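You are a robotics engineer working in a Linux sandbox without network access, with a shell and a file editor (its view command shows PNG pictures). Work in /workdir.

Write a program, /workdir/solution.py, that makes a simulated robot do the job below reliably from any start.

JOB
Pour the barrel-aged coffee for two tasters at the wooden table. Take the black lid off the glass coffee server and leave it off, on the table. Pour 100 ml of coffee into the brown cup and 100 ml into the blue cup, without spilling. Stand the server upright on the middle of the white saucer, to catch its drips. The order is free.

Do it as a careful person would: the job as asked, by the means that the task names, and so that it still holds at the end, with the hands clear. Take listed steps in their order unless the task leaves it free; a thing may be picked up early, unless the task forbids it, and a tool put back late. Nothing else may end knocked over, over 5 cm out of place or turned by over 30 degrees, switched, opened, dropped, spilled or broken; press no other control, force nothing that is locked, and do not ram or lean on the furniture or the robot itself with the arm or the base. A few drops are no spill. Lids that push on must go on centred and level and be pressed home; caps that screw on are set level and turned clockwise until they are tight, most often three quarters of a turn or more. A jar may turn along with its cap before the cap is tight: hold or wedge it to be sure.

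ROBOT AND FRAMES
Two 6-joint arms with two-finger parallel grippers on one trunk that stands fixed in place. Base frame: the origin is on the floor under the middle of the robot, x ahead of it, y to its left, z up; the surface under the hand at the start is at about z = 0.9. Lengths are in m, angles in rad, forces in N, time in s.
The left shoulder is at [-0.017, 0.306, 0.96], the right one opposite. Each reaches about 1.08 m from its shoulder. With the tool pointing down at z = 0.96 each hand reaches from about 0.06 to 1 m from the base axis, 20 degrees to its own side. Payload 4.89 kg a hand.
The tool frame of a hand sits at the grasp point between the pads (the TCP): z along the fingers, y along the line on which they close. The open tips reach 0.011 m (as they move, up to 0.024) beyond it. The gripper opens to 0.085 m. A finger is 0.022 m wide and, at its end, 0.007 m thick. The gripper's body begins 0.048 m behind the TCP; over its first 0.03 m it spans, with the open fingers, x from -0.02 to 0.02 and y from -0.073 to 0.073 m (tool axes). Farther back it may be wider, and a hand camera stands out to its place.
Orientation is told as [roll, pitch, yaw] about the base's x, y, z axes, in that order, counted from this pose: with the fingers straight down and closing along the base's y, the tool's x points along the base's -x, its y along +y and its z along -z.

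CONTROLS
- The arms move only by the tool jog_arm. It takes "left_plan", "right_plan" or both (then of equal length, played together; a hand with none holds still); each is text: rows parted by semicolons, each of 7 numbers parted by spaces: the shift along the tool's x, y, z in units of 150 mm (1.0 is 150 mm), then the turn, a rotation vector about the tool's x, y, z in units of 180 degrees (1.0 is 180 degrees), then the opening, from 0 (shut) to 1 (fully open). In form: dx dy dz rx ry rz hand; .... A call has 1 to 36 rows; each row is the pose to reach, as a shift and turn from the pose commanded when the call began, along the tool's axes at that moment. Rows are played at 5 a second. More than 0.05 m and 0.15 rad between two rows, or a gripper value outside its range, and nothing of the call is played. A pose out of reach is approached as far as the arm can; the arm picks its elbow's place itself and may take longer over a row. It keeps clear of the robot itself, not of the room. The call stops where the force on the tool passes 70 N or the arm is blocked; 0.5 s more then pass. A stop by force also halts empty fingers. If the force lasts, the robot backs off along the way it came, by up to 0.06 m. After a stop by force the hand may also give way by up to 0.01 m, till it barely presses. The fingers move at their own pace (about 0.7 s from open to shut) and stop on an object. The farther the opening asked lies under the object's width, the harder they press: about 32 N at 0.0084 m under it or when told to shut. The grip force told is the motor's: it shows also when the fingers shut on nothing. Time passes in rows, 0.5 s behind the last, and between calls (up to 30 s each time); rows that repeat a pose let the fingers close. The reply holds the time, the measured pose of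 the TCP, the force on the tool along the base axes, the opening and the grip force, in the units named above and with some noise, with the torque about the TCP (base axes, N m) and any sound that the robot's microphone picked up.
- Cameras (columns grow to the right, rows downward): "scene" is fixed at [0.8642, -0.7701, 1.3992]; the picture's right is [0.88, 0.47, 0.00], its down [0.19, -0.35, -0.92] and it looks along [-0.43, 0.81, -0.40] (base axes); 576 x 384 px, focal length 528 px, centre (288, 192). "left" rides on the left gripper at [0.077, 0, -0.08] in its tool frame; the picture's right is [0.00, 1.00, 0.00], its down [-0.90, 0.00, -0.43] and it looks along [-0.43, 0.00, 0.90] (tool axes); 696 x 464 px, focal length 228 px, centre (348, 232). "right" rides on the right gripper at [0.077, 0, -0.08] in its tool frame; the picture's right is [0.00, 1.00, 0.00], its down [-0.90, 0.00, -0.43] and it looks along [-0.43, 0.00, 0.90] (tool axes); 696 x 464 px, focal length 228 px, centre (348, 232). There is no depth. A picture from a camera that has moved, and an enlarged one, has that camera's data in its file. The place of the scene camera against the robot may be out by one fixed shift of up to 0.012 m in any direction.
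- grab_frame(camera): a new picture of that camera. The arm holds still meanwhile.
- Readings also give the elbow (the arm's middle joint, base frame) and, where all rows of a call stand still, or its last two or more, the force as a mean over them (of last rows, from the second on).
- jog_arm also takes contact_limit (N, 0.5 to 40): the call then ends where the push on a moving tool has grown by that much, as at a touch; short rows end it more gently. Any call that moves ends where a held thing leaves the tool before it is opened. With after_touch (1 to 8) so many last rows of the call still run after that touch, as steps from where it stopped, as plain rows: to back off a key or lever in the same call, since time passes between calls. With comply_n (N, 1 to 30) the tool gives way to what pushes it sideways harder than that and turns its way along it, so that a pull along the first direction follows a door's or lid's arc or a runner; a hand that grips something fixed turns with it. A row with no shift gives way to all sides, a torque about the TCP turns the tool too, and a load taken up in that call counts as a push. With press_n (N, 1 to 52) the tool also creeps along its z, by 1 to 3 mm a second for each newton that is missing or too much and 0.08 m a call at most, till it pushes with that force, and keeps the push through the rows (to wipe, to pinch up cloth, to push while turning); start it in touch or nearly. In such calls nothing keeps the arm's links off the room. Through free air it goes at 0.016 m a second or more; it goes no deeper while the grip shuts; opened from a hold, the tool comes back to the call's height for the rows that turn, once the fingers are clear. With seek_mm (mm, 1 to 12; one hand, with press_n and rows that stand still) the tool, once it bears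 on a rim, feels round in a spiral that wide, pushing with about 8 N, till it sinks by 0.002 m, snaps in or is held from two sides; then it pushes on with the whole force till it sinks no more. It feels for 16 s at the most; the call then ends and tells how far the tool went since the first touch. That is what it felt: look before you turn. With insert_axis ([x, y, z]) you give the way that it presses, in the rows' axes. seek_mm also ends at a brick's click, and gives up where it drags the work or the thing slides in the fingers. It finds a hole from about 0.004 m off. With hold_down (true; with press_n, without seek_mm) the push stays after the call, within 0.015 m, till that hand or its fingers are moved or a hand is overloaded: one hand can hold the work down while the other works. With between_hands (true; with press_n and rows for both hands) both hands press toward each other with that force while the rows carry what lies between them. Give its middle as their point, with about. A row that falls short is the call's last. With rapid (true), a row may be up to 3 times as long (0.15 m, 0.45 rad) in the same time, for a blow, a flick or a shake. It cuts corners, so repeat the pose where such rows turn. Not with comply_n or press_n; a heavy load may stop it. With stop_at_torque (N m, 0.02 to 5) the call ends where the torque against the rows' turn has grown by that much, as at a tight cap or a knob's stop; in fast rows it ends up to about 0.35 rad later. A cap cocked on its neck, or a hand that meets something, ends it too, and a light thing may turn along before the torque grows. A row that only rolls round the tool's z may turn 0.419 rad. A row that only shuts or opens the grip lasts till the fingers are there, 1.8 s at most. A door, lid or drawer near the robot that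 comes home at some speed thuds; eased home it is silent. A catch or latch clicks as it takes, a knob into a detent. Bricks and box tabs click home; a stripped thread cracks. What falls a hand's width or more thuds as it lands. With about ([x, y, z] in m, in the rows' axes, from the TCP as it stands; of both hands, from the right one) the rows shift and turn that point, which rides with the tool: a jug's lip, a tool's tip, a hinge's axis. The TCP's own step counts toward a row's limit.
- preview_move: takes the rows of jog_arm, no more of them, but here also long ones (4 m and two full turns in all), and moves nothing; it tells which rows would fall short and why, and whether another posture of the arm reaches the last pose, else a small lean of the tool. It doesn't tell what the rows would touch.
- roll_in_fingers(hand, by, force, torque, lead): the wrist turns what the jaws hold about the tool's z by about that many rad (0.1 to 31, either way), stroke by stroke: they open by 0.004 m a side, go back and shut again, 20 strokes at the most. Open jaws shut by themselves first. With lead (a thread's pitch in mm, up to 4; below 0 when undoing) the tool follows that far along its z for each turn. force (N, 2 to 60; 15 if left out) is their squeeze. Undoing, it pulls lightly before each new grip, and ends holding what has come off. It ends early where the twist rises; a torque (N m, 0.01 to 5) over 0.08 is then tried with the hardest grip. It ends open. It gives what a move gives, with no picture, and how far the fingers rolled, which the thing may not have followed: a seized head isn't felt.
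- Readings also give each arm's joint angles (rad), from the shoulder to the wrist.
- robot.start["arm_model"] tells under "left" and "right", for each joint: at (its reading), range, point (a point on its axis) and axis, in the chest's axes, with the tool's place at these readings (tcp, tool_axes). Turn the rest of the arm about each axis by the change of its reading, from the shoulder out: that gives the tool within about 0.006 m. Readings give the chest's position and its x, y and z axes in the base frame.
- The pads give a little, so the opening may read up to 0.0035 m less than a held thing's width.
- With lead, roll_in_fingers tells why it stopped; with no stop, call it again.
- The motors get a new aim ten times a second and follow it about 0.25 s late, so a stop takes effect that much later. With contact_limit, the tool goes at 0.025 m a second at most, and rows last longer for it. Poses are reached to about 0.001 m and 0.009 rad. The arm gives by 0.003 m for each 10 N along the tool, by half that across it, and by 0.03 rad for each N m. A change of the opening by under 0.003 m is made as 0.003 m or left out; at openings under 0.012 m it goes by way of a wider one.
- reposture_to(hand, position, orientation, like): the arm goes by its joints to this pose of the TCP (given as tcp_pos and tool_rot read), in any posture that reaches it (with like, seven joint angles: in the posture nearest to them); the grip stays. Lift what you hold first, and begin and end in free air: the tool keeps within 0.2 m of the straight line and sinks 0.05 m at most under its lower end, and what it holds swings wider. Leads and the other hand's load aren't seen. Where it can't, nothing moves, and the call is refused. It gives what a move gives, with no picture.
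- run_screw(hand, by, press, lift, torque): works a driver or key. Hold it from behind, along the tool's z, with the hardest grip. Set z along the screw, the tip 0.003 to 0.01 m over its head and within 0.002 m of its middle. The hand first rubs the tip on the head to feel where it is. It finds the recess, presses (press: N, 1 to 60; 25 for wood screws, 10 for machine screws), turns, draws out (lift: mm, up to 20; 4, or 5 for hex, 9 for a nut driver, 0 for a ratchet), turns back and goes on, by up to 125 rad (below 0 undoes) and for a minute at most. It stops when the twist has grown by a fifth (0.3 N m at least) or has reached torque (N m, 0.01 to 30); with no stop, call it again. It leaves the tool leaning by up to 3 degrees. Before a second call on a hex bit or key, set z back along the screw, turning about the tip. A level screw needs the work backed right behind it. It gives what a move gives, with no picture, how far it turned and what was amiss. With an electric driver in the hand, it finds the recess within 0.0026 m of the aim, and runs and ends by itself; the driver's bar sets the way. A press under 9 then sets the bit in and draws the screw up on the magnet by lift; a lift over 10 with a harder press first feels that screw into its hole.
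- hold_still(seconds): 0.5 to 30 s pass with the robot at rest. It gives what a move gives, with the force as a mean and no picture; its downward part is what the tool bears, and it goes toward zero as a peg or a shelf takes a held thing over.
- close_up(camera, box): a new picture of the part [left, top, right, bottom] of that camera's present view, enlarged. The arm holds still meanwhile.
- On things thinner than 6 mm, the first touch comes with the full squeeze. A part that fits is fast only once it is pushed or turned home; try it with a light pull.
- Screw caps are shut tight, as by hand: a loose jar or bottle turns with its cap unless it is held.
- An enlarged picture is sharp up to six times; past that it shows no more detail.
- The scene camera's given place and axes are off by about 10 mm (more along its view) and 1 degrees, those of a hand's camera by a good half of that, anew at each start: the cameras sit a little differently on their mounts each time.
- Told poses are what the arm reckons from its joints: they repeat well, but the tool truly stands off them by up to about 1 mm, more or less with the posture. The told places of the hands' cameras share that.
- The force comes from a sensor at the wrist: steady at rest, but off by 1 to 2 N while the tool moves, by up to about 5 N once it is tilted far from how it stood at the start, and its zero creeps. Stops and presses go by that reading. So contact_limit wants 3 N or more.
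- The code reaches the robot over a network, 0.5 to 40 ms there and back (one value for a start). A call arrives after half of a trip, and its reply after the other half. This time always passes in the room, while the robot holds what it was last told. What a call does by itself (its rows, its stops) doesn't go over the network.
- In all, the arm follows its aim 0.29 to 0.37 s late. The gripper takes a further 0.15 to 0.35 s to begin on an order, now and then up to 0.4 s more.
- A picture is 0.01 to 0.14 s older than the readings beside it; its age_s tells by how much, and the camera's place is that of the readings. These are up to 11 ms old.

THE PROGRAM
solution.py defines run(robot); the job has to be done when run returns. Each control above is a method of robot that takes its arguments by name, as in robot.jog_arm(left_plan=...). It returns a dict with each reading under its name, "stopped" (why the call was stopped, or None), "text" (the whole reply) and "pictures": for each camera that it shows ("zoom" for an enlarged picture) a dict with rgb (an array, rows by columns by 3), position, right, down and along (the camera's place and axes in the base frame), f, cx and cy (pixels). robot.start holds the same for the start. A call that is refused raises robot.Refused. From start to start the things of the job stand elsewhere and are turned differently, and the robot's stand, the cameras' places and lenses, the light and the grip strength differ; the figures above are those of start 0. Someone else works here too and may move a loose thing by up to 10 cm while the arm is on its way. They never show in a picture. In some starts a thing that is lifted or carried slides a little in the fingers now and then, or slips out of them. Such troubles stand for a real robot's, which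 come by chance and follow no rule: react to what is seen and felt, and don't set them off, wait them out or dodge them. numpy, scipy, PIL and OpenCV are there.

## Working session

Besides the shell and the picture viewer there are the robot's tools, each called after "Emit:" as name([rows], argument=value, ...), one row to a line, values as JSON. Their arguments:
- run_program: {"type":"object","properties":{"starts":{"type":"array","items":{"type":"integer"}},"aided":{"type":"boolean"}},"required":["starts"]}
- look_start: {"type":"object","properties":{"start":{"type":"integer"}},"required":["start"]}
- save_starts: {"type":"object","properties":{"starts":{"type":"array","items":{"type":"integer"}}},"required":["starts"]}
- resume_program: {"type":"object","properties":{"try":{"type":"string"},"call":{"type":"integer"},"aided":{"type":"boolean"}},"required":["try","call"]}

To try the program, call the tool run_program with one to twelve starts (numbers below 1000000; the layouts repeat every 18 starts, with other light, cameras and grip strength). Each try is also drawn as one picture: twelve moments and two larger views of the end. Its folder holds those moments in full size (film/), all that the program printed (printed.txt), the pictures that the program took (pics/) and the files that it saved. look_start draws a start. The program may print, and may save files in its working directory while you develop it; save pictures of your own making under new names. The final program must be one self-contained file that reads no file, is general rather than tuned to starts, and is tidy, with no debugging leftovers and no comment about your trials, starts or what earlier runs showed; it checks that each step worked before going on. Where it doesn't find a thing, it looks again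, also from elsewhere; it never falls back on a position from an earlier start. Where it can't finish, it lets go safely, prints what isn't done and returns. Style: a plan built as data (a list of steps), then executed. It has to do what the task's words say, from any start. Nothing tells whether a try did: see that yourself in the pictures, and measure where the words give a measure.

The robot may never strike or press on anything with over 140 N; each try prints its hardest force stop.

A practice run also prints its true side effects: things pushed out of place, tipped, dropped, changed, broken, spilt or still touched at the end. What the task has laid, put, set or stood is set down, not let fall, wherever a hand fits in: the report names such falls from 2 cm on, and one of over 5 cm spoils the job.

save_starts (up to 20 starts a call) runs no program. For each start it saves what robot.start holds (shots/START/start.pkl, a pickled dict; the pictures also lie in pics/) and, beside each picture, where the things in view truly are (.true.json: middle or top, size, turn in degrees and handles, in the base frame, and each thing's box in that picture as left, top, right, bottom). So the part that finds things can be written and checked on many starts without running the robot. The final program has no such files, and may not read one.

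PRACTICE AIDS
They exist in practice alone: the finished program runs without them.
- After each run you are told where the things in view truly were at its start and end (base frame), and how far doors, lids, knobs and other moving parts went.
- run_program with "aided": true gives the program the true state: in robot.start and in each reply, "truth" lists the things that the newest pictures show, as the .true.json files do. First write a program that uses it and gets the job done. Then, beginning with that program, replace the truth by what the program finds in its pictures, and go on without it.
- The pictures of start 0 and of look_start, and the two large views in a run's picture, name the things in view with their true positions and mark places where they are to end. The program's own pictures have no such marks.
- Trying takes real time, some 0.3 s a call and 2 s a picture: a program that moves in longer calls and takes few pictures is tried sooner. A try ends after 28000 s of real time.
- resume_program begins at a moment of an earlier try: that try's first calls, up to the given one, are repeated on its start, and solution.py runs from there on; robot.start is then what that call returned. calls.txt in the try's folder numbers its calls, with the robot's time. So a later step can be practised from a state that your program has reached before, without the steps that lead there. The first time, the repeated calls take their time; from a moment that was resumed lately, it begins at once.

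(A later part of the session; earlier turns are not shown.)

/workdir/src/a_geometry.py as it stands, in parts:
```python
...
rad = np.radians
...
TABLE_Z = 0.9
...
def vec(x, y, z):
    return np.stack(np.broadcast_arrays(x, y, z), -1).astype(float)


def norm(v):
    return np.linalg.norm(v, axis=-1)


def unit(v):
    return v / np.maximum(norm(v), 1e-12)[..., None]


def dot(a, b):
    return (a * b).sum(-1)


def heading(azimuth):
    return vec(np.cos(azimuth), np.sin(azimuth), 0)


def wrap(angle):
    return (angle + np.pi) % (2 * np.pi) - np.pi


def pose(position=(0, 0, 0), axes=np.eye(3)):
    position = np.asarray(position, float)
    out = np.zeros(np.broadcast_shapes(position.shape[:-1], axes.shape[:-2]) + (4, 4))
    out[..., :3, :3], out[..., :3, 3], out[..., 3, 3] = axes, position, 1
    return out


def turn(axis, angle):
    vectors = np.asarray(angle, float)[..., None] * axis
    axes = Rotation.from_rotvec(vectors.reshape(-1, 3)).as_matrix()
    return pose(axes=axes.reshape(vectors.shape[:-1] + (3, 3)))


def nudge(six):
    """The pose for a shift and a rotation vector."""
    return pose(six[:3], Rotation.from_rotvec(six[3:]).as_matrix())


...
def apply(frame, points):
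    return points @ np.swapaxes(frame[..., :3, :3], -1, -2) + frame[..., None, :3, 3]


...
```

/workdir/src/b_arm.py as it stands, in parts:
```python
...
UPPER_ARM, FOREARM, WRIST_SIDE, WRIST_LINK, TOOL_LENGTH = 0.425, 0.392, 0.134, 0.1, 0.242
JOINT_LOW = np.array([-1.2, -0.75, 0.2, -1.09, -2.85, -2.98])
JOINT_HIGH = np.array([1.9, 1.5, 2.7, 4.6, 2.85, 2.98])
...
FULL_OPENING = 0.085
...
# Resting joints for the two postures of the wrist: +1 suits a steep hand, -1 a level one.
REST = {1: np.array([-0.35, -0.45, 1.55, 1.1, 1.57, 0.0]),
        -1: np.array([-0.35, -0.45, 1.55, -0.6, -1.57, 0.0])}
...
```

```bash
cd /workdir; sed -i 's/JOINT_LOW = np.array(\[-1.2,/JOINT_LOW = np.array([-0.4,/; s/np.array(\[-0.35, -0.45, 1.55/np.array([-0.3, -0.45, 1.55/' src/b_arm.py
cat > src/c_vision.py <<'E'
# ---------------------------------------------------------------- the things
# Each has its frame at the middle of its foot. The server's x points to its handle.

CUP_RADIUS, CUP_HEIGHT = 0.0495, 0.058
SAUCER_RADIUS, SAUCER_HEIGHT = 0.0745, 0.019
COLLAR_RADIUS, COLLAR_LOW, COLLAR_HIGH = 0.0445, 0.080, 0.108
KNOB_RADIUS, KNOB_HEIGHT = 0.0228, 0.125
TUBE_RADIUS = 0.005
HANDLE = np.array([[0.060, 0, 0.110], [0.068, 0, 0.102], [0.075, 0, 0.090], [0.078, 0, 0.078],
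                   [0.080, 0, 0.062], [0.079, 0, 0.050], [0.074, 0, 0.040]])
RIMS = {"cup": (CUP_RADIUS, CUP_HEIGHT), "saucer": (SAUCER_RADIUS, SAUCER_HEIGHT)}


def standing(x, y, azimuth=0.0, z=TABLE_Z):
    return pose(vec(x, y, z)) @ turn(Z, azimuth)


def azimuth_of(frame):
    return math.atan2(frame[1, 0], frame[0, 0])


def circle(radius, height, eye, count=72):
    """Points of a level circle and, for each, the way out of its outline as seen from eye."""
    out = heading(np.linspace(0, 2 * np.pi, count, endpoint=False))
    points = radius * out + height * Z
    across = unit(np.cross(points - eye, np.cross(Z, out)))
    return points, across * np.sign(dot(across, out))[:, None]


def tube(line, radius, eye, count=24):
    """The same for both flanks of a tube along a line."""
    at = np.linspace(0, len(line) - 1, count)
    middle, tangent = (np.stack([np.interp(at, np.arange(len(line)), c) for c in a.T], -1)
                       for a in (line, np.gradient(line, axis=0)))
    across = unit(np.cross(tangent, middle - eye))
    across = np.concatenate([across, -across])
    return np.tile(middle, (2, 1)) + radius * across, across


def outline(kind, eye):
    """The outline by which a thing is measured, in its own frame."""
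    if kind in RIMS:
        return circle(*RIMS[kind], eye)
    parts = [tube(HANDLE, TUBE_RADIUS, eye)]
    for height, side in ((COLLAR_HIGH, 1), (COLLAR_LOW, -1)):
        points, across = circle(COLLAR_RADIUS, height, eye)
        far = dot(points[:, :2], points[:, :2] - eye[:2]) * side > 0
        parts.append((points[far], across[far]))
    return tuple(np.concatenate(p) for p in zip(*parts))


# ---------------------------------------------------------------- pictures

def ramp(value, low, high):
    return np.clip((value - low) / (high - low), 0, 1).astype(np.float32)


class View:
    """A picture with its camera. mounts holds the corrections found for the cameras' told places."""

    def __init__(self, camera, picture, mounts, opening=None, wood_colour=None):
        self.camera, self.mounts, self.opening = camera, mounts, opening
        self.rgb = np.asarray(picture["rgb"], np.float32)
        self.f, self.centre = picture["f"], np.array([picture["cx"], picture["cy"]])
        axes = np.column_stack([picture[k] for k in ("right", "down", "along")])
        self.told = pose(picture["position"], Rotation.from_matrix(axes).as_matrix())
        if wood_colour is None:
            r, g, b = np.moveaxis(self.rgb, -1, 0)
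            warm = (r > 80) & (g < r) & (g > 0.55 * r) & (b < 0.62 * r)
            wood_colour = np.median(self.rgb[warm], axis=0) if warm.sum() > 500 else np.array([190, 140, 60])
        self.wood_colour = wood_colour

    @property
    def frame(self):
        return self.told @ nudge(self.mounts[self.camera])

    @property
    def eye(self):
        return self.frame[:3, 3]

    def project(self, points):
        local = (points - self.eye) @ self.frame[:3, :3]
        depth = np.where(local[..., 2:] > 0.01, local[..., 2:], np.nan)
        return self.centre + self.f * local[..., :2] / depth

    @cached_property
    def open_sight(self):
        """Where the picture is not covered by its own hand."""
        rows, columns = np.indices(self.rgb.shape[:2])
        if self.opening is None:
            return np.ones(rows.shape, bool)
        aside = np.abs(columns - self.centre[0]) - 2100 * self.opening / 2
        below = rows - (236 + 32 * (self.opening / FULL_OPENING) ** 2)
        fingers = (below > 0) & (aside > -26) & (aside < 36 + np.maximum(0.8 * below, 2.4 * below - 70))
        return ~fingers & (rows < 375)

    def sample(self, image, points):
        """Values of an image of this view at points in space; NaN where these are out of sight."""
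        pixels = np.nan_to_num(self.project(points) - 0.5, nan=-9).astype(np.float32)
        source = np.where(self.open_sight, image, np.nan).astype(np.float32)
        return cv2.remap(source, pixels, None, cv2.INTER_LINEAR, borderValue=np.nan)

    @cached_property
    def tone(self):
        """Log of each colour, relative to the table's wood."""
        return np.log((cv2.GaussianBlur(self.rgb, (0, 0), 0.7) + 8) / (self.wood_colour + 8))

    @cached_property
    def pale(self):
        return ramp(self.tone[..., 2] - self.tone[..., 0], 0.3, 0.6) * ramp(self.tone[..., 2], 0.1, 0.4)

    @cached_property
    def dark(self):
        return ramp(self.tone[..., 0], -0.6, -1.1)

    @cached_property
    def green(self):
        red, green, blue = np.moveaxis(self.tone, -1, 0)
        return ramp(green - red, 0.55, 0.75) * ramp(blue - green, 1.0, 0.8)

    @cached_property
    def wood(self):
        red, green, blue = np.moveaxis(self.tone, -1, 0)
        return ramp(blue - red, 0.62, 0.45) * ramp(red, -0.8, -0.55) * ramp(np.abs(green - red), 0.25, 0.15)


@dataclass
class Edges:
    """Found edges: each says that a point of the thing lies in a plane through the camera."""
    view: View
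    points: np.ndarray
    planes: np.ndarray
    share: float

    def misses(self, frame, mount=None):
        """By how many pixels the outline of a thing at frame lies outside each edge."""
        camera = self.view.frame if mount is None else self.view.told @ nudge(mount)
        local = apply(np.linalg.inv(camera) @ frame, self.points)
        return dot(self.planes, local) / norm(local) * min(self.view.f, 600)


def find_edges(view, kind, frame, reach):
    """Search the outline of a thing, expected at frame, up to reach across."""
    own, across = outline(kind, apply(np.linalg.inv(frame), view.eye[None])[0])
    points, across = apply(frame, own), across @ frame[:3, :3].T
    step = 0.4 * np.median(norm(points - view.eye)) / view.f
    count = int(reach / step) + 4
    lines = points[:, None] + across[:, None] * step * np.arange(-count, count + 1)[:, None]
    if kind in RIMS:
        profile = -view.sample(view.rgb[..., 2], lines) / view.wood_colour[0]
    else:
        profile = view.sample(view.rgb[..., 0], lines) / view.wood_colour[0]
    seen = np.isfinite(profile).all(1)
    rise = ndimage.gaussian_filter1d(np.nan_to_num(profile), 1.5, order=1, mode="nearest")
    best = np.argmax(rise[:, 1:-1] * np.hanning(4 * count - 1)[count:-count], 1) + 1
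    before, peak, after = (rise[np.arange(len(best)), best + k] for k in (-1, 0, 1))
    good = seen & (peak > 0.018) & (peak >= before) & (peak >= after)
    fine = 0.5 * (before - after) / np.minimum(before - 2 * peak + after, -1e-9)
    rays = unit(points + across * (step * (best + fine - count))[:, None] - view.eye)
    planes = unit(across - dot(across, rays)[:, None] * rays) @ view.frame[:3, :3]
    return Edges(view, own[good], planes[good], good.mean())


def fit_standing(views, kind, frame, reaches=(0.01, 0.004, 0.002)):
    """Slide and turn a standing thing onto its edges. Gives its frame and the share of edges that agree."""
    for reach in reaches:
        found = [find_edges(v, kind, frame, reach) for v in views]

        def moved(p, start=frame):
            return start @ nudge(np.array([p[0], p[1], 0, 0, 0, p[2]]))

        def misses(p):
            return np.concatenate([e.misses(moved(p)) for e in found] + [p * [30, 30, 3]])

        frame = moved(least_squares(misses, np.zeros(3), loss="cauchy", f_scale=250 * reach, x_scale=[1, 1, 15]).x)
    return frame, [e.share * np.mean(np.abs(e.misses(frame)) < 1.0) if e.share else 0.0 for e in found]


# ---------------------------------------------------------------- searching the table

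CELL = 0.004
GRID = np.stack(np.meshgrid(np.arange(0.1, 1.3, CELL), np.arange(-0.65, 0.65, CELL), indexing="ij"), -1)


def layer(height):
    return vec(GRID[..., 0], GRID[..., 1], TABLE_Z + height)


def ring_mean(values, inner, outer):
    """Mean of a grid over a ring round each cell; NaN where less than 60 % of the ring is known."""
    span = np.arange(-int(outer / CELL), int(outer / CELL) + 1) * CELL
    distance = np.hypot(*np.meshgrid(span, span))
    ring = ((distance >= inner) & (distance <= outer)).astype(np.float32)
    known = cv2.filter2D(np.isfinite(values).astype(np.float32), -1, ring, borderType=cv2.BORDER_CONSTANT)
    total = cv2.filter2D(np.nan_to_num(values), -1, ring, borderType=cv2.BORDER_CONSTANT)
    return np.where(known > 0.6 * ring.sum(), total / np.maximum(known, 1), np.nan)


def likeness(view, kind):
    """For each cell, how much the view looks as if the thing stood there."""
    if kind in RIMS:
        radius, height = RIMS[kind]
        pale = view.sample(view.pale, layer(height))
        return ring_mean(pale, radius - 0.011, radius - 0.002) - ring_mean(pale, radius + 0.004, radius + 0.014)
    collar = view.sample(view.dark, layer(0.1))
    return (ring_mean(collar, 0.034, 0.043) + ring_mean(view.sample(view.dark, layer(0.015)), 0, 0.05)) / 2 \
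        - 0.8 * ring_mean(collar, 0.085, 0.11)


def pooled(maps, doubt):
    """Mean of the maps that know a cell, drawn toward zero where few do."""
    return np.nansum(maps, 0) / (np.isfinite(maps).sum(0) + doubt)


def search(views, kind, count=1, slack=0.0, allowed=True):
    """The likeliest places of a thing, as (x, y) and likeness."""
    size = 2 * int(slack / CELL) + 1
    maps = [likeness(v, kind) for v in views]
    maps = [np.where(np.isfinite(m), ndimage.maximum_filter(np.nan_to_num(m, nan=-1), size), np.nan) for m in maps]
    score = ndimage.gaussian_filter(pooled(maps, 0.15 * len(views)), 0.8) * allowed
    places = []
    for _ in range(count):
        best = np.unravel_index(np.argmax(score), score.shape)
        places.append((GRID[best], score[best]))
        score = np.where(norm(GRID - GRID[best]) < 0.09, 0, score)
    return places


def handle_azimuth(views, xy):
    """The way that the server's handle points, and how clearly it shows."""
    azimuths = rad(np.arange(0, 360, 2))
    frames = standing(*xy, azimuths)
    line = apply(frames, np.concatenate([HANDLE[1:-1], (HANDLE[1:-2] + HANDLE[2:-1]) / 2]))
    contrasts = []
    for view in views:
        across = unit(np.cross(apply(frames, HANDLE[[4]]) - apply(frames, HANDLE[[1]]), line - view.eye))
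        on, *beside = (view.sample(view.tone[..., 0], line + k * across) for k in (0, 0.01, -0.01))
        contrasts.append(np.clip(np.maximum(*beside) - on, 0, 0.6).mean(1)
                         + np.clip(np.minimum(*beside) - on, -0.3, 0.6).mean(1) - np.clip(on + 1.2, 0, 0.8).mean(1))
    score = pooled(contrasts, 0.15 * len(views))
    return azimuths[np.argmax(score)], score.max()


def calibrate(views, things, mounts):
    """Fit the cameras' true mounts and the places of round things (kind, frame) to all views at once."""
    cameras = sorted({v.camera for v in views})
    spread = np.tile([0.005] * 3 + [0.01] * 3, len(cameras))
    frames = [frame for _, frame in things]
    for reach in (0.004, 0.0025):
        found = []
        for view, (i, (kind, _)) in itertools.product(views, enumerate(things)):
            own, (share,) = fit_standing([view], kind, frames[i], (0.02, 0.008, reach))
            if share > 0.6 and norm(own[:2, 3] - frames[i][:2, 3]) < 5 * reach + 0.005:
                edges = find_edges(view, kind, own, reach)
                found.append((i, cameras.index(view.camera), edges))

        def misses(p):
            mount, place, blur = np.split(p, [len(spread), -len(cameras)])
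            mount, place = mount.reshape(-1, 6), place.reshape(-1, 2)
            return np.concatenate([e.misses(standing(*place[i]), mount[c]) - 100 * blur[c] for i, c, e in found]
                                  + [mount.ravel() / spread])

        start = np.concatenate([mounts[c] for c in cameras] + [f[:2, 3] for f in frames] + [np.zeros(len(cameras))])
        fit = least_squares(misses, start, loss="soft_l1", f_scale=0.4, x_scale=0.01)
        mounts.update(zip(cameras, fit.x[:len(spread)].reshape(-1, 6)))
        frames = [standing(*xy) for xy in fit.x[len(spread):-len(cameras)].reshape(-1, 2)]
    return frames, fit, found


E
cat > dev/v1.py <<'E'
import sys,pickle,glob,time
src=''.join(open(f).read() for f in sorted(glob.glob('src/[abc]_*.py'))); exec(src)
np.set_printoptions(precision=1,suppress=True,linewidth=200)
def truths(d):
    th={}
    for x in d:
        for t in x[2] or []: th[(t['name'],tuple(t['centre']))]=t
    out={'cup':[]}
    for t in th.values():
        c=np.array(t['centre'][:2]); a=rad(t.get('yaw',0))
        if t['name']=='coffee cup': out['cup'].append(c+0.013*heading(a)[:2])
        if t['name']=='saucer': out['saucer']=c
        if t['name']=='coffee server': out['server']=c+0.0113*heading(a)[:2]; out['az']=a+np.pi
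        if t['name']=='coffee bag': out['bag']=c
    return out
if __name__=='__main__':
  save={}
  for s in map(int,sys.argv[1:]):
    d=pickle.load(open(f'runs/009_start{s}/survey.pkl','rb')); tr=truths(d); t0=time.time()
    mounts={c:np.zeros(6) for c in('left','right','scene')}
    views=[View(c,p,mounts,0.085) for c,p,_,_ in d[:10]]
    cups=search(views,'cup',3,0.008); sau=search(views,'saucer',2,0.008)
    things=[('cup',standing(*xy)) for xy,_ in cups[:2]]+[('saucer',standing(*sau[0][0]))]
    frames,fit,found=calibrate(views,things,mounts)
    srv=search(views,'server',2); az,q=handle_azimuth(views,srv[0][0])
    F,sh=fit_standing(views,'server',standing(*srv[0][0],az))
    e=[min((f[:2,3]-c for c in tr['cup']),key=norm) for f in frames[:2]]+[frames[2][:2,3]-tr['saucer'],srv[0][0]-tr['server'],F[:2,3]-tr['server']]
    print(s,'scores',np.array([c[1] for c in cups+sau+srv]+[q])*100,'err',np.ravel(e)*1000,'az %.1f %.1f'%(np.degrees(wrap(az-tr['az'])),np.degrees(wrap(azimuth_of(F)-tr['az']))),'n',len(found),'rms %.2f'%np.std(fit.fun),'t %.1f'%(time.time()-t0))
    print('    L',mounts['left']*1000,'R',mounts['right']*1000,'blur',fit.x[-2:]*100,(np.array(sh)*100).astype(int))
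    save[s]=(mounts,frames,F)
  pickle.dump(save,open('dev/cal.pkl','wb'))
E
python3 dev/v1.py 0 1 3 5 7 8 9 11 13 14 15 17
```

```text
0 scores [70.7 53.  32.9 76.7 18.6 50.6 49.1  6.6] err [ -0.2   1.6  -1.8   0.7  -0.3   1.5 290.2  79.2 289.9  88.3] az 155.0 160.7 n 18 rms 0.25 t 3.5
    L [  7.2   1.6   1.   -3.4  -4.9 -11.1] R [ 8.2 -3.  -6.4  4.9 10.3  5.8] blur [-0.2 -0.2] [ 0  0  5  2  5 20  0 10  0  0]
1 scores [77.8 62.1 29.7 73.  23.4 53.6 48.8 65.6] err [ 0.4 -0.2  1.3 -0.1 -0.2  0.1 -1.1  1.1  0.   1.4] az 3.0 0.5 n 17 rms 0.27 t 3.7
    L [  2.9   6.6 -11.6 -10.    4.3   5.2] R [-0.6 -1.8 -2.4  5.4  2.8 -4.9] blur [-0.4 -0.3] [49 42 55 40 10 12  0 51 60 40]
3 scores [73.5 59.2 33.4 75.3 24.3 61.9 53.5 94.9] err [-0.7  0.3  0.7  0.7 -0.2 -0.7  0.7 -1.3 -0.6 -1.3] az 1.0 0.7 n 16 rms 0.17 t 3.0
    L [-5.6  0.2 -2.8  2.6 -9.   2.9] R [ 1.   0.7 -6.7  4.3  3.4  6.9] blur [-0.2 -0.2] [56 46 47 48 55 41 60 39 41 68]
5 scores [82.8 70.  30.9 73.8 22.8 54.  53.7 62. ] err [ 0.6 -0.6  1.   0.   2.  -0.8  0.9  0.9  0.3 -1.1] az 1.0 -0.4 n 18 rms 0.27 t 2.5
    L [-0.7  8.4 -0.2  4.9  5.7 -1.7] R [ 0.3  2.3  7.2 -0.1  9.2  1.9] blur [-0.5 -0.3] [52  0 25  0 38 51 41 15  0 42]
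7 scores [78.7 71.4 30.9 75.6 24.3 60.3 54.1 75.1] err [-0.4  1.4 -1.5  1.5  0.6  1.2 -2.   0.9 -1.4  0.3] az -2.0 -1.7 n 19 rms 0.26 t 2.4
    L [-1.4  7.   6.2  2.4 -6.5  8.9] R [-0.4 -3.7 -6.2  8.1 -1.1  2.1] blur [-0.1 -0.2] [52 38 58 45  6  0  0 50 46 45]
8 scores [75.9 70.3 33.2 71.2 20.2 51.8 45.4  4. ] err [  0.8   0.4   1.1   1.9  -0.3  -0.1 199.2  86.8 200.3  95.4] az -99.0 -97.0 n 18 rms 0.23 t 2.5
    L [ 1.4  2.4 -1.1 -0.8  6.7  5.7] R [  2.4   0.8 -18.   15.    5.6  -7.1] blur [-0.2 -0.3] [0 1 9 4 9 6 0 8 0 0]
9 scores [77.7 75.4 31.2 78.2 21.2 63.9 53.7 68. ] err [ 0.7  0.8  0.8  2.4 -0.1  1.1  1.3  1.7  0.5 -0.1] az 1.0 1.8 n 19 rms 0.26 t 2.5
    L [-2.4  1.7  2.5 -4.2 -3.1  9.8] R [ 6.1  3.8  3.5 -7.7 -1.5  1.2] blur [-0.4 -0.1] [29 15 18  0 38 49 55 60  0 39]
11 scores [74.7 66.2 30.7 78.  23.9 63.1 48.4 72. ] err [-0.4 -2.  -0.7 -1.1 -1.5 -0.5 -1.  -2.3 -0.7 -1.3] az 2.0 0.8 n 15 rms 0.18 t 2.4
    L [ 3.9 -5.1 -3.4 -3.9  4.8 -3.4] R [-1.2  1.4  1.6  3.9  2.5 -4.4] blur [-0.4 -0.3] [37 40  3 40 48  0  0 65 61 60]
13 scores [81.9 77.4 29.9 74.2 23.4 53.7 52.9 85. ] err [ 0.3 -0.3 -0.8 -0.3  0.9 -0.2  0.1 -0.2 -1.6 -1.2] az -1.0 -0.1 n 22 rms 0.22 t 2.8
    L [-2.2  3.8 -6.4 -3.2 -3.2 12.5] R [ 0.3 -1.3 -3.6  0.3  3.  -6.4] blur [-0.2 -0.3] [61 10 42 27  0 61 44 46 24 58]
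14 scores [79.2 71.  30.7 75.2 21.7 58.3 52.  72.9] err [-0.9  0.   0.2 -0.9 -2.3  0.8 -0.9 -3.1  0.4  0.9] az 3.0 0.9 n 19 rms 0.34 t 2.5
    L [-1.4 -2.9  4.3 -4.2  2.4  6.9] R [ -0.5  -3.4  -3.5   6.9 -12.5   7.1] blur [-0.2 -0.3] [55 53 12 61 36  0  0 70 63 50]
15 scores [78.1 75.8 31.3 79.2 22.4 52.8 51.  -2.5] err [  0.6   1.3   0.2   1.   -0.3   0.9 358.3 -39.7 361.4 -26.3] az 165.0 153.0 n 18 rms 0.35 t 2.5
    L [-3.1  1.1  4.6 -0.1  2.6  4.9] R [-0.7 -2.9  2.8 -5.7  0.3  2.9] blur [-0.3 -0.1] [ 0  0  5  5  0 15  2  9  5  0]
17 scores [75.8 61.2 33.3 75.5 18.2 54.5 53.4 71.9] err [ 1.6 -0.1  2.3 -0.7  1.3  0.7 -1.  -0.5  2.5  0.8] az -1.0 0.4 n 16 rms 0.22 t 3.1
    L [ 2.9 -2.7  2.6  2.6  5.   5.7] R [6.3 5.  3.1 6.9 5.9 0.2] blur [-0.  -0.1] [65  0 41  0 54 35 38 13  0 35]
```

```bash
cd /workdir && ls && cat src/a_geometry.py src/b_arm.py
```

```text
dev
pics
runs
shots
solution.py
src
start0
"""Take the lid off a coffee server, pour 100 ml into each of two cups, stand the server on a saucer.

Lengths are in m, angles in rad, poses are 4x4 matrices in the base frame.
"""
import itertools
import math
from dataclasses import dataclass, field, replace
from functools import cached_property

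import cv2
import numpy as np
from scipy import ndimage
from scipy.optimize import least_squares
from scipy.spatial.transform import Rotation

rad = np.radians
X, Y, Z = np.eye(3)
HANDS = ("left", "right")
TABLE_Z = 0.9


class Trouble(Exception):
    """A step has not worked; it may be tried again."""


# ---------------------------------------------------------------- geometry

def vec(x, y, z):
    return np.stack(np.broadcast_arrays(x, y, z), -1).astype(float)


def norm(v):
    return np.linalg.norm(v, axis=-1)


def unit(v):
    return v / np.maximum(norm(v), 1e-12)[..., None]


def dot(a, b):
    return (a * b).sum(-1)


def heading(azimuth):
    return vec(np.cos(azimuth), np.sin(azimuth), 0)


def wrap(angle):
    return (angle + np.pi) % (2 * np.pi) - np.pi


def pose(position=(0, 0, 0), axes=np.eye(3)):
    position = np.asarray(position, float)
    out = np.zeros(np.broadcast_shapes(position.shape[:-1], axes.shape[:-2]) + (4, 4))
    out[..., :3, :3], out[..., :3, 3], out[..., 3, 3] = axes, position, 1
    return out


def turn(axis, angle):
    vectors = np.asarray(angle, float)[..., None] * axis
    axes = Rotation.from_rotvec(vectors.reshape(-1, 3)).as_matrix()
    return pose(axes=axes.reshape(vectors.shape[:-1] + (3, 3)))


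def nudge(six):
    """The pose for a shift and a rotation vector."""
    return pose(six[:3], Rotation.from_rotvec(six[3:]).as_matrix())


def offset(a, b):
    """The shift and the rotation vector from pose a to pose b, in a's axes."""
    step = np.linalg.inv(a) @ b
    return np.concatenate([step[..., :3, 3], Rotation.from_matrix(step[..., :3, :3]).as_rotvec()], -1)


def apply(frame, points):
    return points @ np.swapaxes(frame[..., :3, :3], -1, -2) + frame[..., None, :3, 3]


def combos(*values):
    """Every combination of the values, as one flat array for each argument."""
    return [a.ravel() for a in np.meshgrid(*values, indexing="ij")]


def between(a, b, count):
    return np.array([a @ nudge(offset(a, b) * t) for t in np.linspace(0, 1, count)])


# ---------------------------------------------------------------- the arms
# Joints are the six that move. The left arm is the mirror image of the right one.

SHOULDER = np.array([0.06, -0.42, 0.96])
UPPER_ARM, FOREARM, WRIST_SIDE, WRIST_LINK, TOOL_LENGTH = 0.425, 0.392, 0.134, 0.1, 0.242
JOINT_LOW = np.array([-0.4, -0.75, 0.2, -1.09, -2.85, -2.98])
JOINT_HIGH = np.array([1.9, 1.5, 2.7, 4.6, 2.85, 2.98])
MIRROR = {"left": np.array([1, -1, 1]), "right": np.array([1, 1, 1])}
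FULL_OPENING = 0.085
FINGERS_DOWN = pose(axes=np.diag([-1.0, 1.0, -1.0]))
CAMERA_MOUNT = pose([0.077, 0, -0.08], Rotation.from_euler("zy", [90, -25.5], degrees=True).as_matrix())

# Resting joints for the two postures of the wrist: +1 suits a steep hand, -1 a level one.
REST = {1: np.array([-0.3, -0.45, 1.55, 1.1, 1.57, 0.0]),
        -1: np.array([-0.3, -0.45, 1.55, -0.6, -1.57, 0.0])}

# Balls (x, y, z, radius) that cover the hand in its tool frame; the fingers come last.
HAND_BALLS = np.array([
    [0, 0, -0.255, 0.046], [0, 0, -0.21, 0.044], [0, 0, -0.165, 0.044], [0, 0, -0.125, 0.042],
    [0.085, 0, -0.095, 0.027], [0.055, 0, -0.115, 0.015], [-0.044, 0, -0.118, 0.022],
    [-0.044, 0, -0.098, 0.022], [0, 0, -0.085, 0.034], [0, 0.04, -0.062, 0.022], [0, -0.04, -0.062, 0.022],
    [0, 0.022, -0.03, 0.018], [0, -0.022, -0.03, 0.018], [0, 0, 0.006, 0.019]])
LIMB_RADII = np.repeat([0.056, 0.058, 0.04, 0.044], [7, 3, 9, 6])
ARM_RADII = np.concatenate([LIMB_RADII, HAND_BALLS[:, 3]])


def skeleton(q):
    """Elbow, three wrist points, the arm plane's normal and the tool's x and z, for a right arm."""
    q0, q1, q2, q3, q4, q5 = np.moveaxis(q, -1, 0)[..., None]
    out, normal = heading(q0[..., 0]), heading(q0[..., 0] + np.pi / 2)
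    link = np.cos(q1 + q2 - q3) * out - np.sin(q1 + q2 - q3) * Z
    elbow = SHOULDER + UPPER_ARM * (np.sin(q1) * out + np.cos(q1) * Z)
    wrist1 = elbow + FOREARM * (np.sin(q1 + q2) * out + np.cos(q1 + q2) * Z)
    wrist2 = wrist1 + WRIST_SIDE * normal
    z = np.cos(q4) * normal + np.sin(q4) * np.cross(normal, link)
    x = -np.cos(q5) * link - np.sin(q5) * np.cross(z, link)
    return elbow, wrist1, wrist2, wrist2 + WRIST_LINK * link, normal, x, z


def forward(hand, q):
    *_, wrist3, _, x, z = (v * MIRROR[hand] for v in skeleton(q))
    return pose(wrist3 + TOOL_LENGTH * z, np.stack([x, np.cross(z, x), z], -1))


def inverse(hand, wrist, tool):
    """Joints for tool poses in one posture of the wrist; NaN where they are out of reach."""
    x, z, tcp = (tool[..., :3, i] * MIRROR[hand] for i in (0, 2, 3))
    wrist3 = tcp - TOOL_LENGTH * z - SHOULDER
    with np.errstate(invalid="ignore", divide="ignore"):
        q0 = np.arctan2(wrist3[..., 1], wrist3[..., 0]) - np.arcsin(WRIST_SIDE / norm(wrist3[..., :2]))
        out, normal = heading(q0), heading(q0 + np.pi / 2)
        q4 = wrist * np.arccos(dot(z, normal))
        link = np.cross(z, normal) / np.sin(q4)[..., None]
        q5 = np.arctan2(-dot(x, np.cross(z, link)), -dot(x, link))
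        wrist1 = wrist3 - WRIST_LINK * link
        ahead, high = dot(wrist1, out), wrist1[..., 2]
        q2 = np.arccos((ahead ** 2 + high ** 2 - UPPER_ARM ** 2 - FOREARM ** 2) / (2 * UPPER_ARM * FOREARM))
        q1 = np.arctan2(ahead, high) - np.arctan2(FOREARM * np.sin(q2), UPPER_ARM + FOREARM * np.cos(q2))
        q3 = wrap(q1 + q2 - np.arctan2(dot(link, out), link[..., 2])) + np.pi / 2
    q = np.stack([q0, q1, q2, q3, q4, q5], -1)
    good = ((q > JOINT_LOW) & (q < JOINT_HIGH)).all(-1) & (np.abs(q4) > 0.3)
    return np.where(good[..., None], q, np.nan)


def arm_balls(hand, q):
    """Centres of the balls that cover an arm, matching ARM_RADII."""
    elbow, wrist1, wrist2, wrist3, normal, _, _ = skeleton(q)
    limbs = [(SHOULDER + 0.138 * normal, elbow + 0.138 * normal, 7),
             (elbow + 0.02 * normal, elbow + 0.14 * normal, 3),
             (elbow + 0.007 * normal, wrist1 + 0.007 * normal, 9),
             (wrist1 - 0.012 * normal, wrist2 - 0.035 * normal, 3),
             (wrist2 - 0.15 * (wrist3 - wrist2), wrist3, 3)]
    centres = np.concatenate([np.linspace(a, b, n, axis=-2) for a, b, n in limbs], -2) * MIRROR[hand]
    return np.concatenate([centres, apply(forward(hand, q), HAND_BALLS[:, :3])], -2)


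def ball_gap(centres, radii, others, other_radii):
    """The narrowest gap between two sets of balls."""
    squares = (dot(centres, centres)[..., None] + dot(others, others)[..., None, :]
               - 2 * centres @ np.swapaxes(others, -1, -2))
    return (np.sqrt(np.maximum(squares, 0)) - radii[:, None] - other_radii).min((-2, -1))


def post_gap(centres, radii, posts):
    """The narrowest gap between balls and upright cylinders (x, y, radius, top)."""
    aside = norm(centres[..., None, :2] - posts[:, :2]) - posts[:, 2]
    above = centres[..., None, 2] - posts[:, 3]
    gap = np.hypot(np.maximum(aside, 0), np.maximum(above, 0)) + np.minimum(np.maximum(aside, above), 0)
    return (gap - radii[:, None]).min((-2, -1))
```

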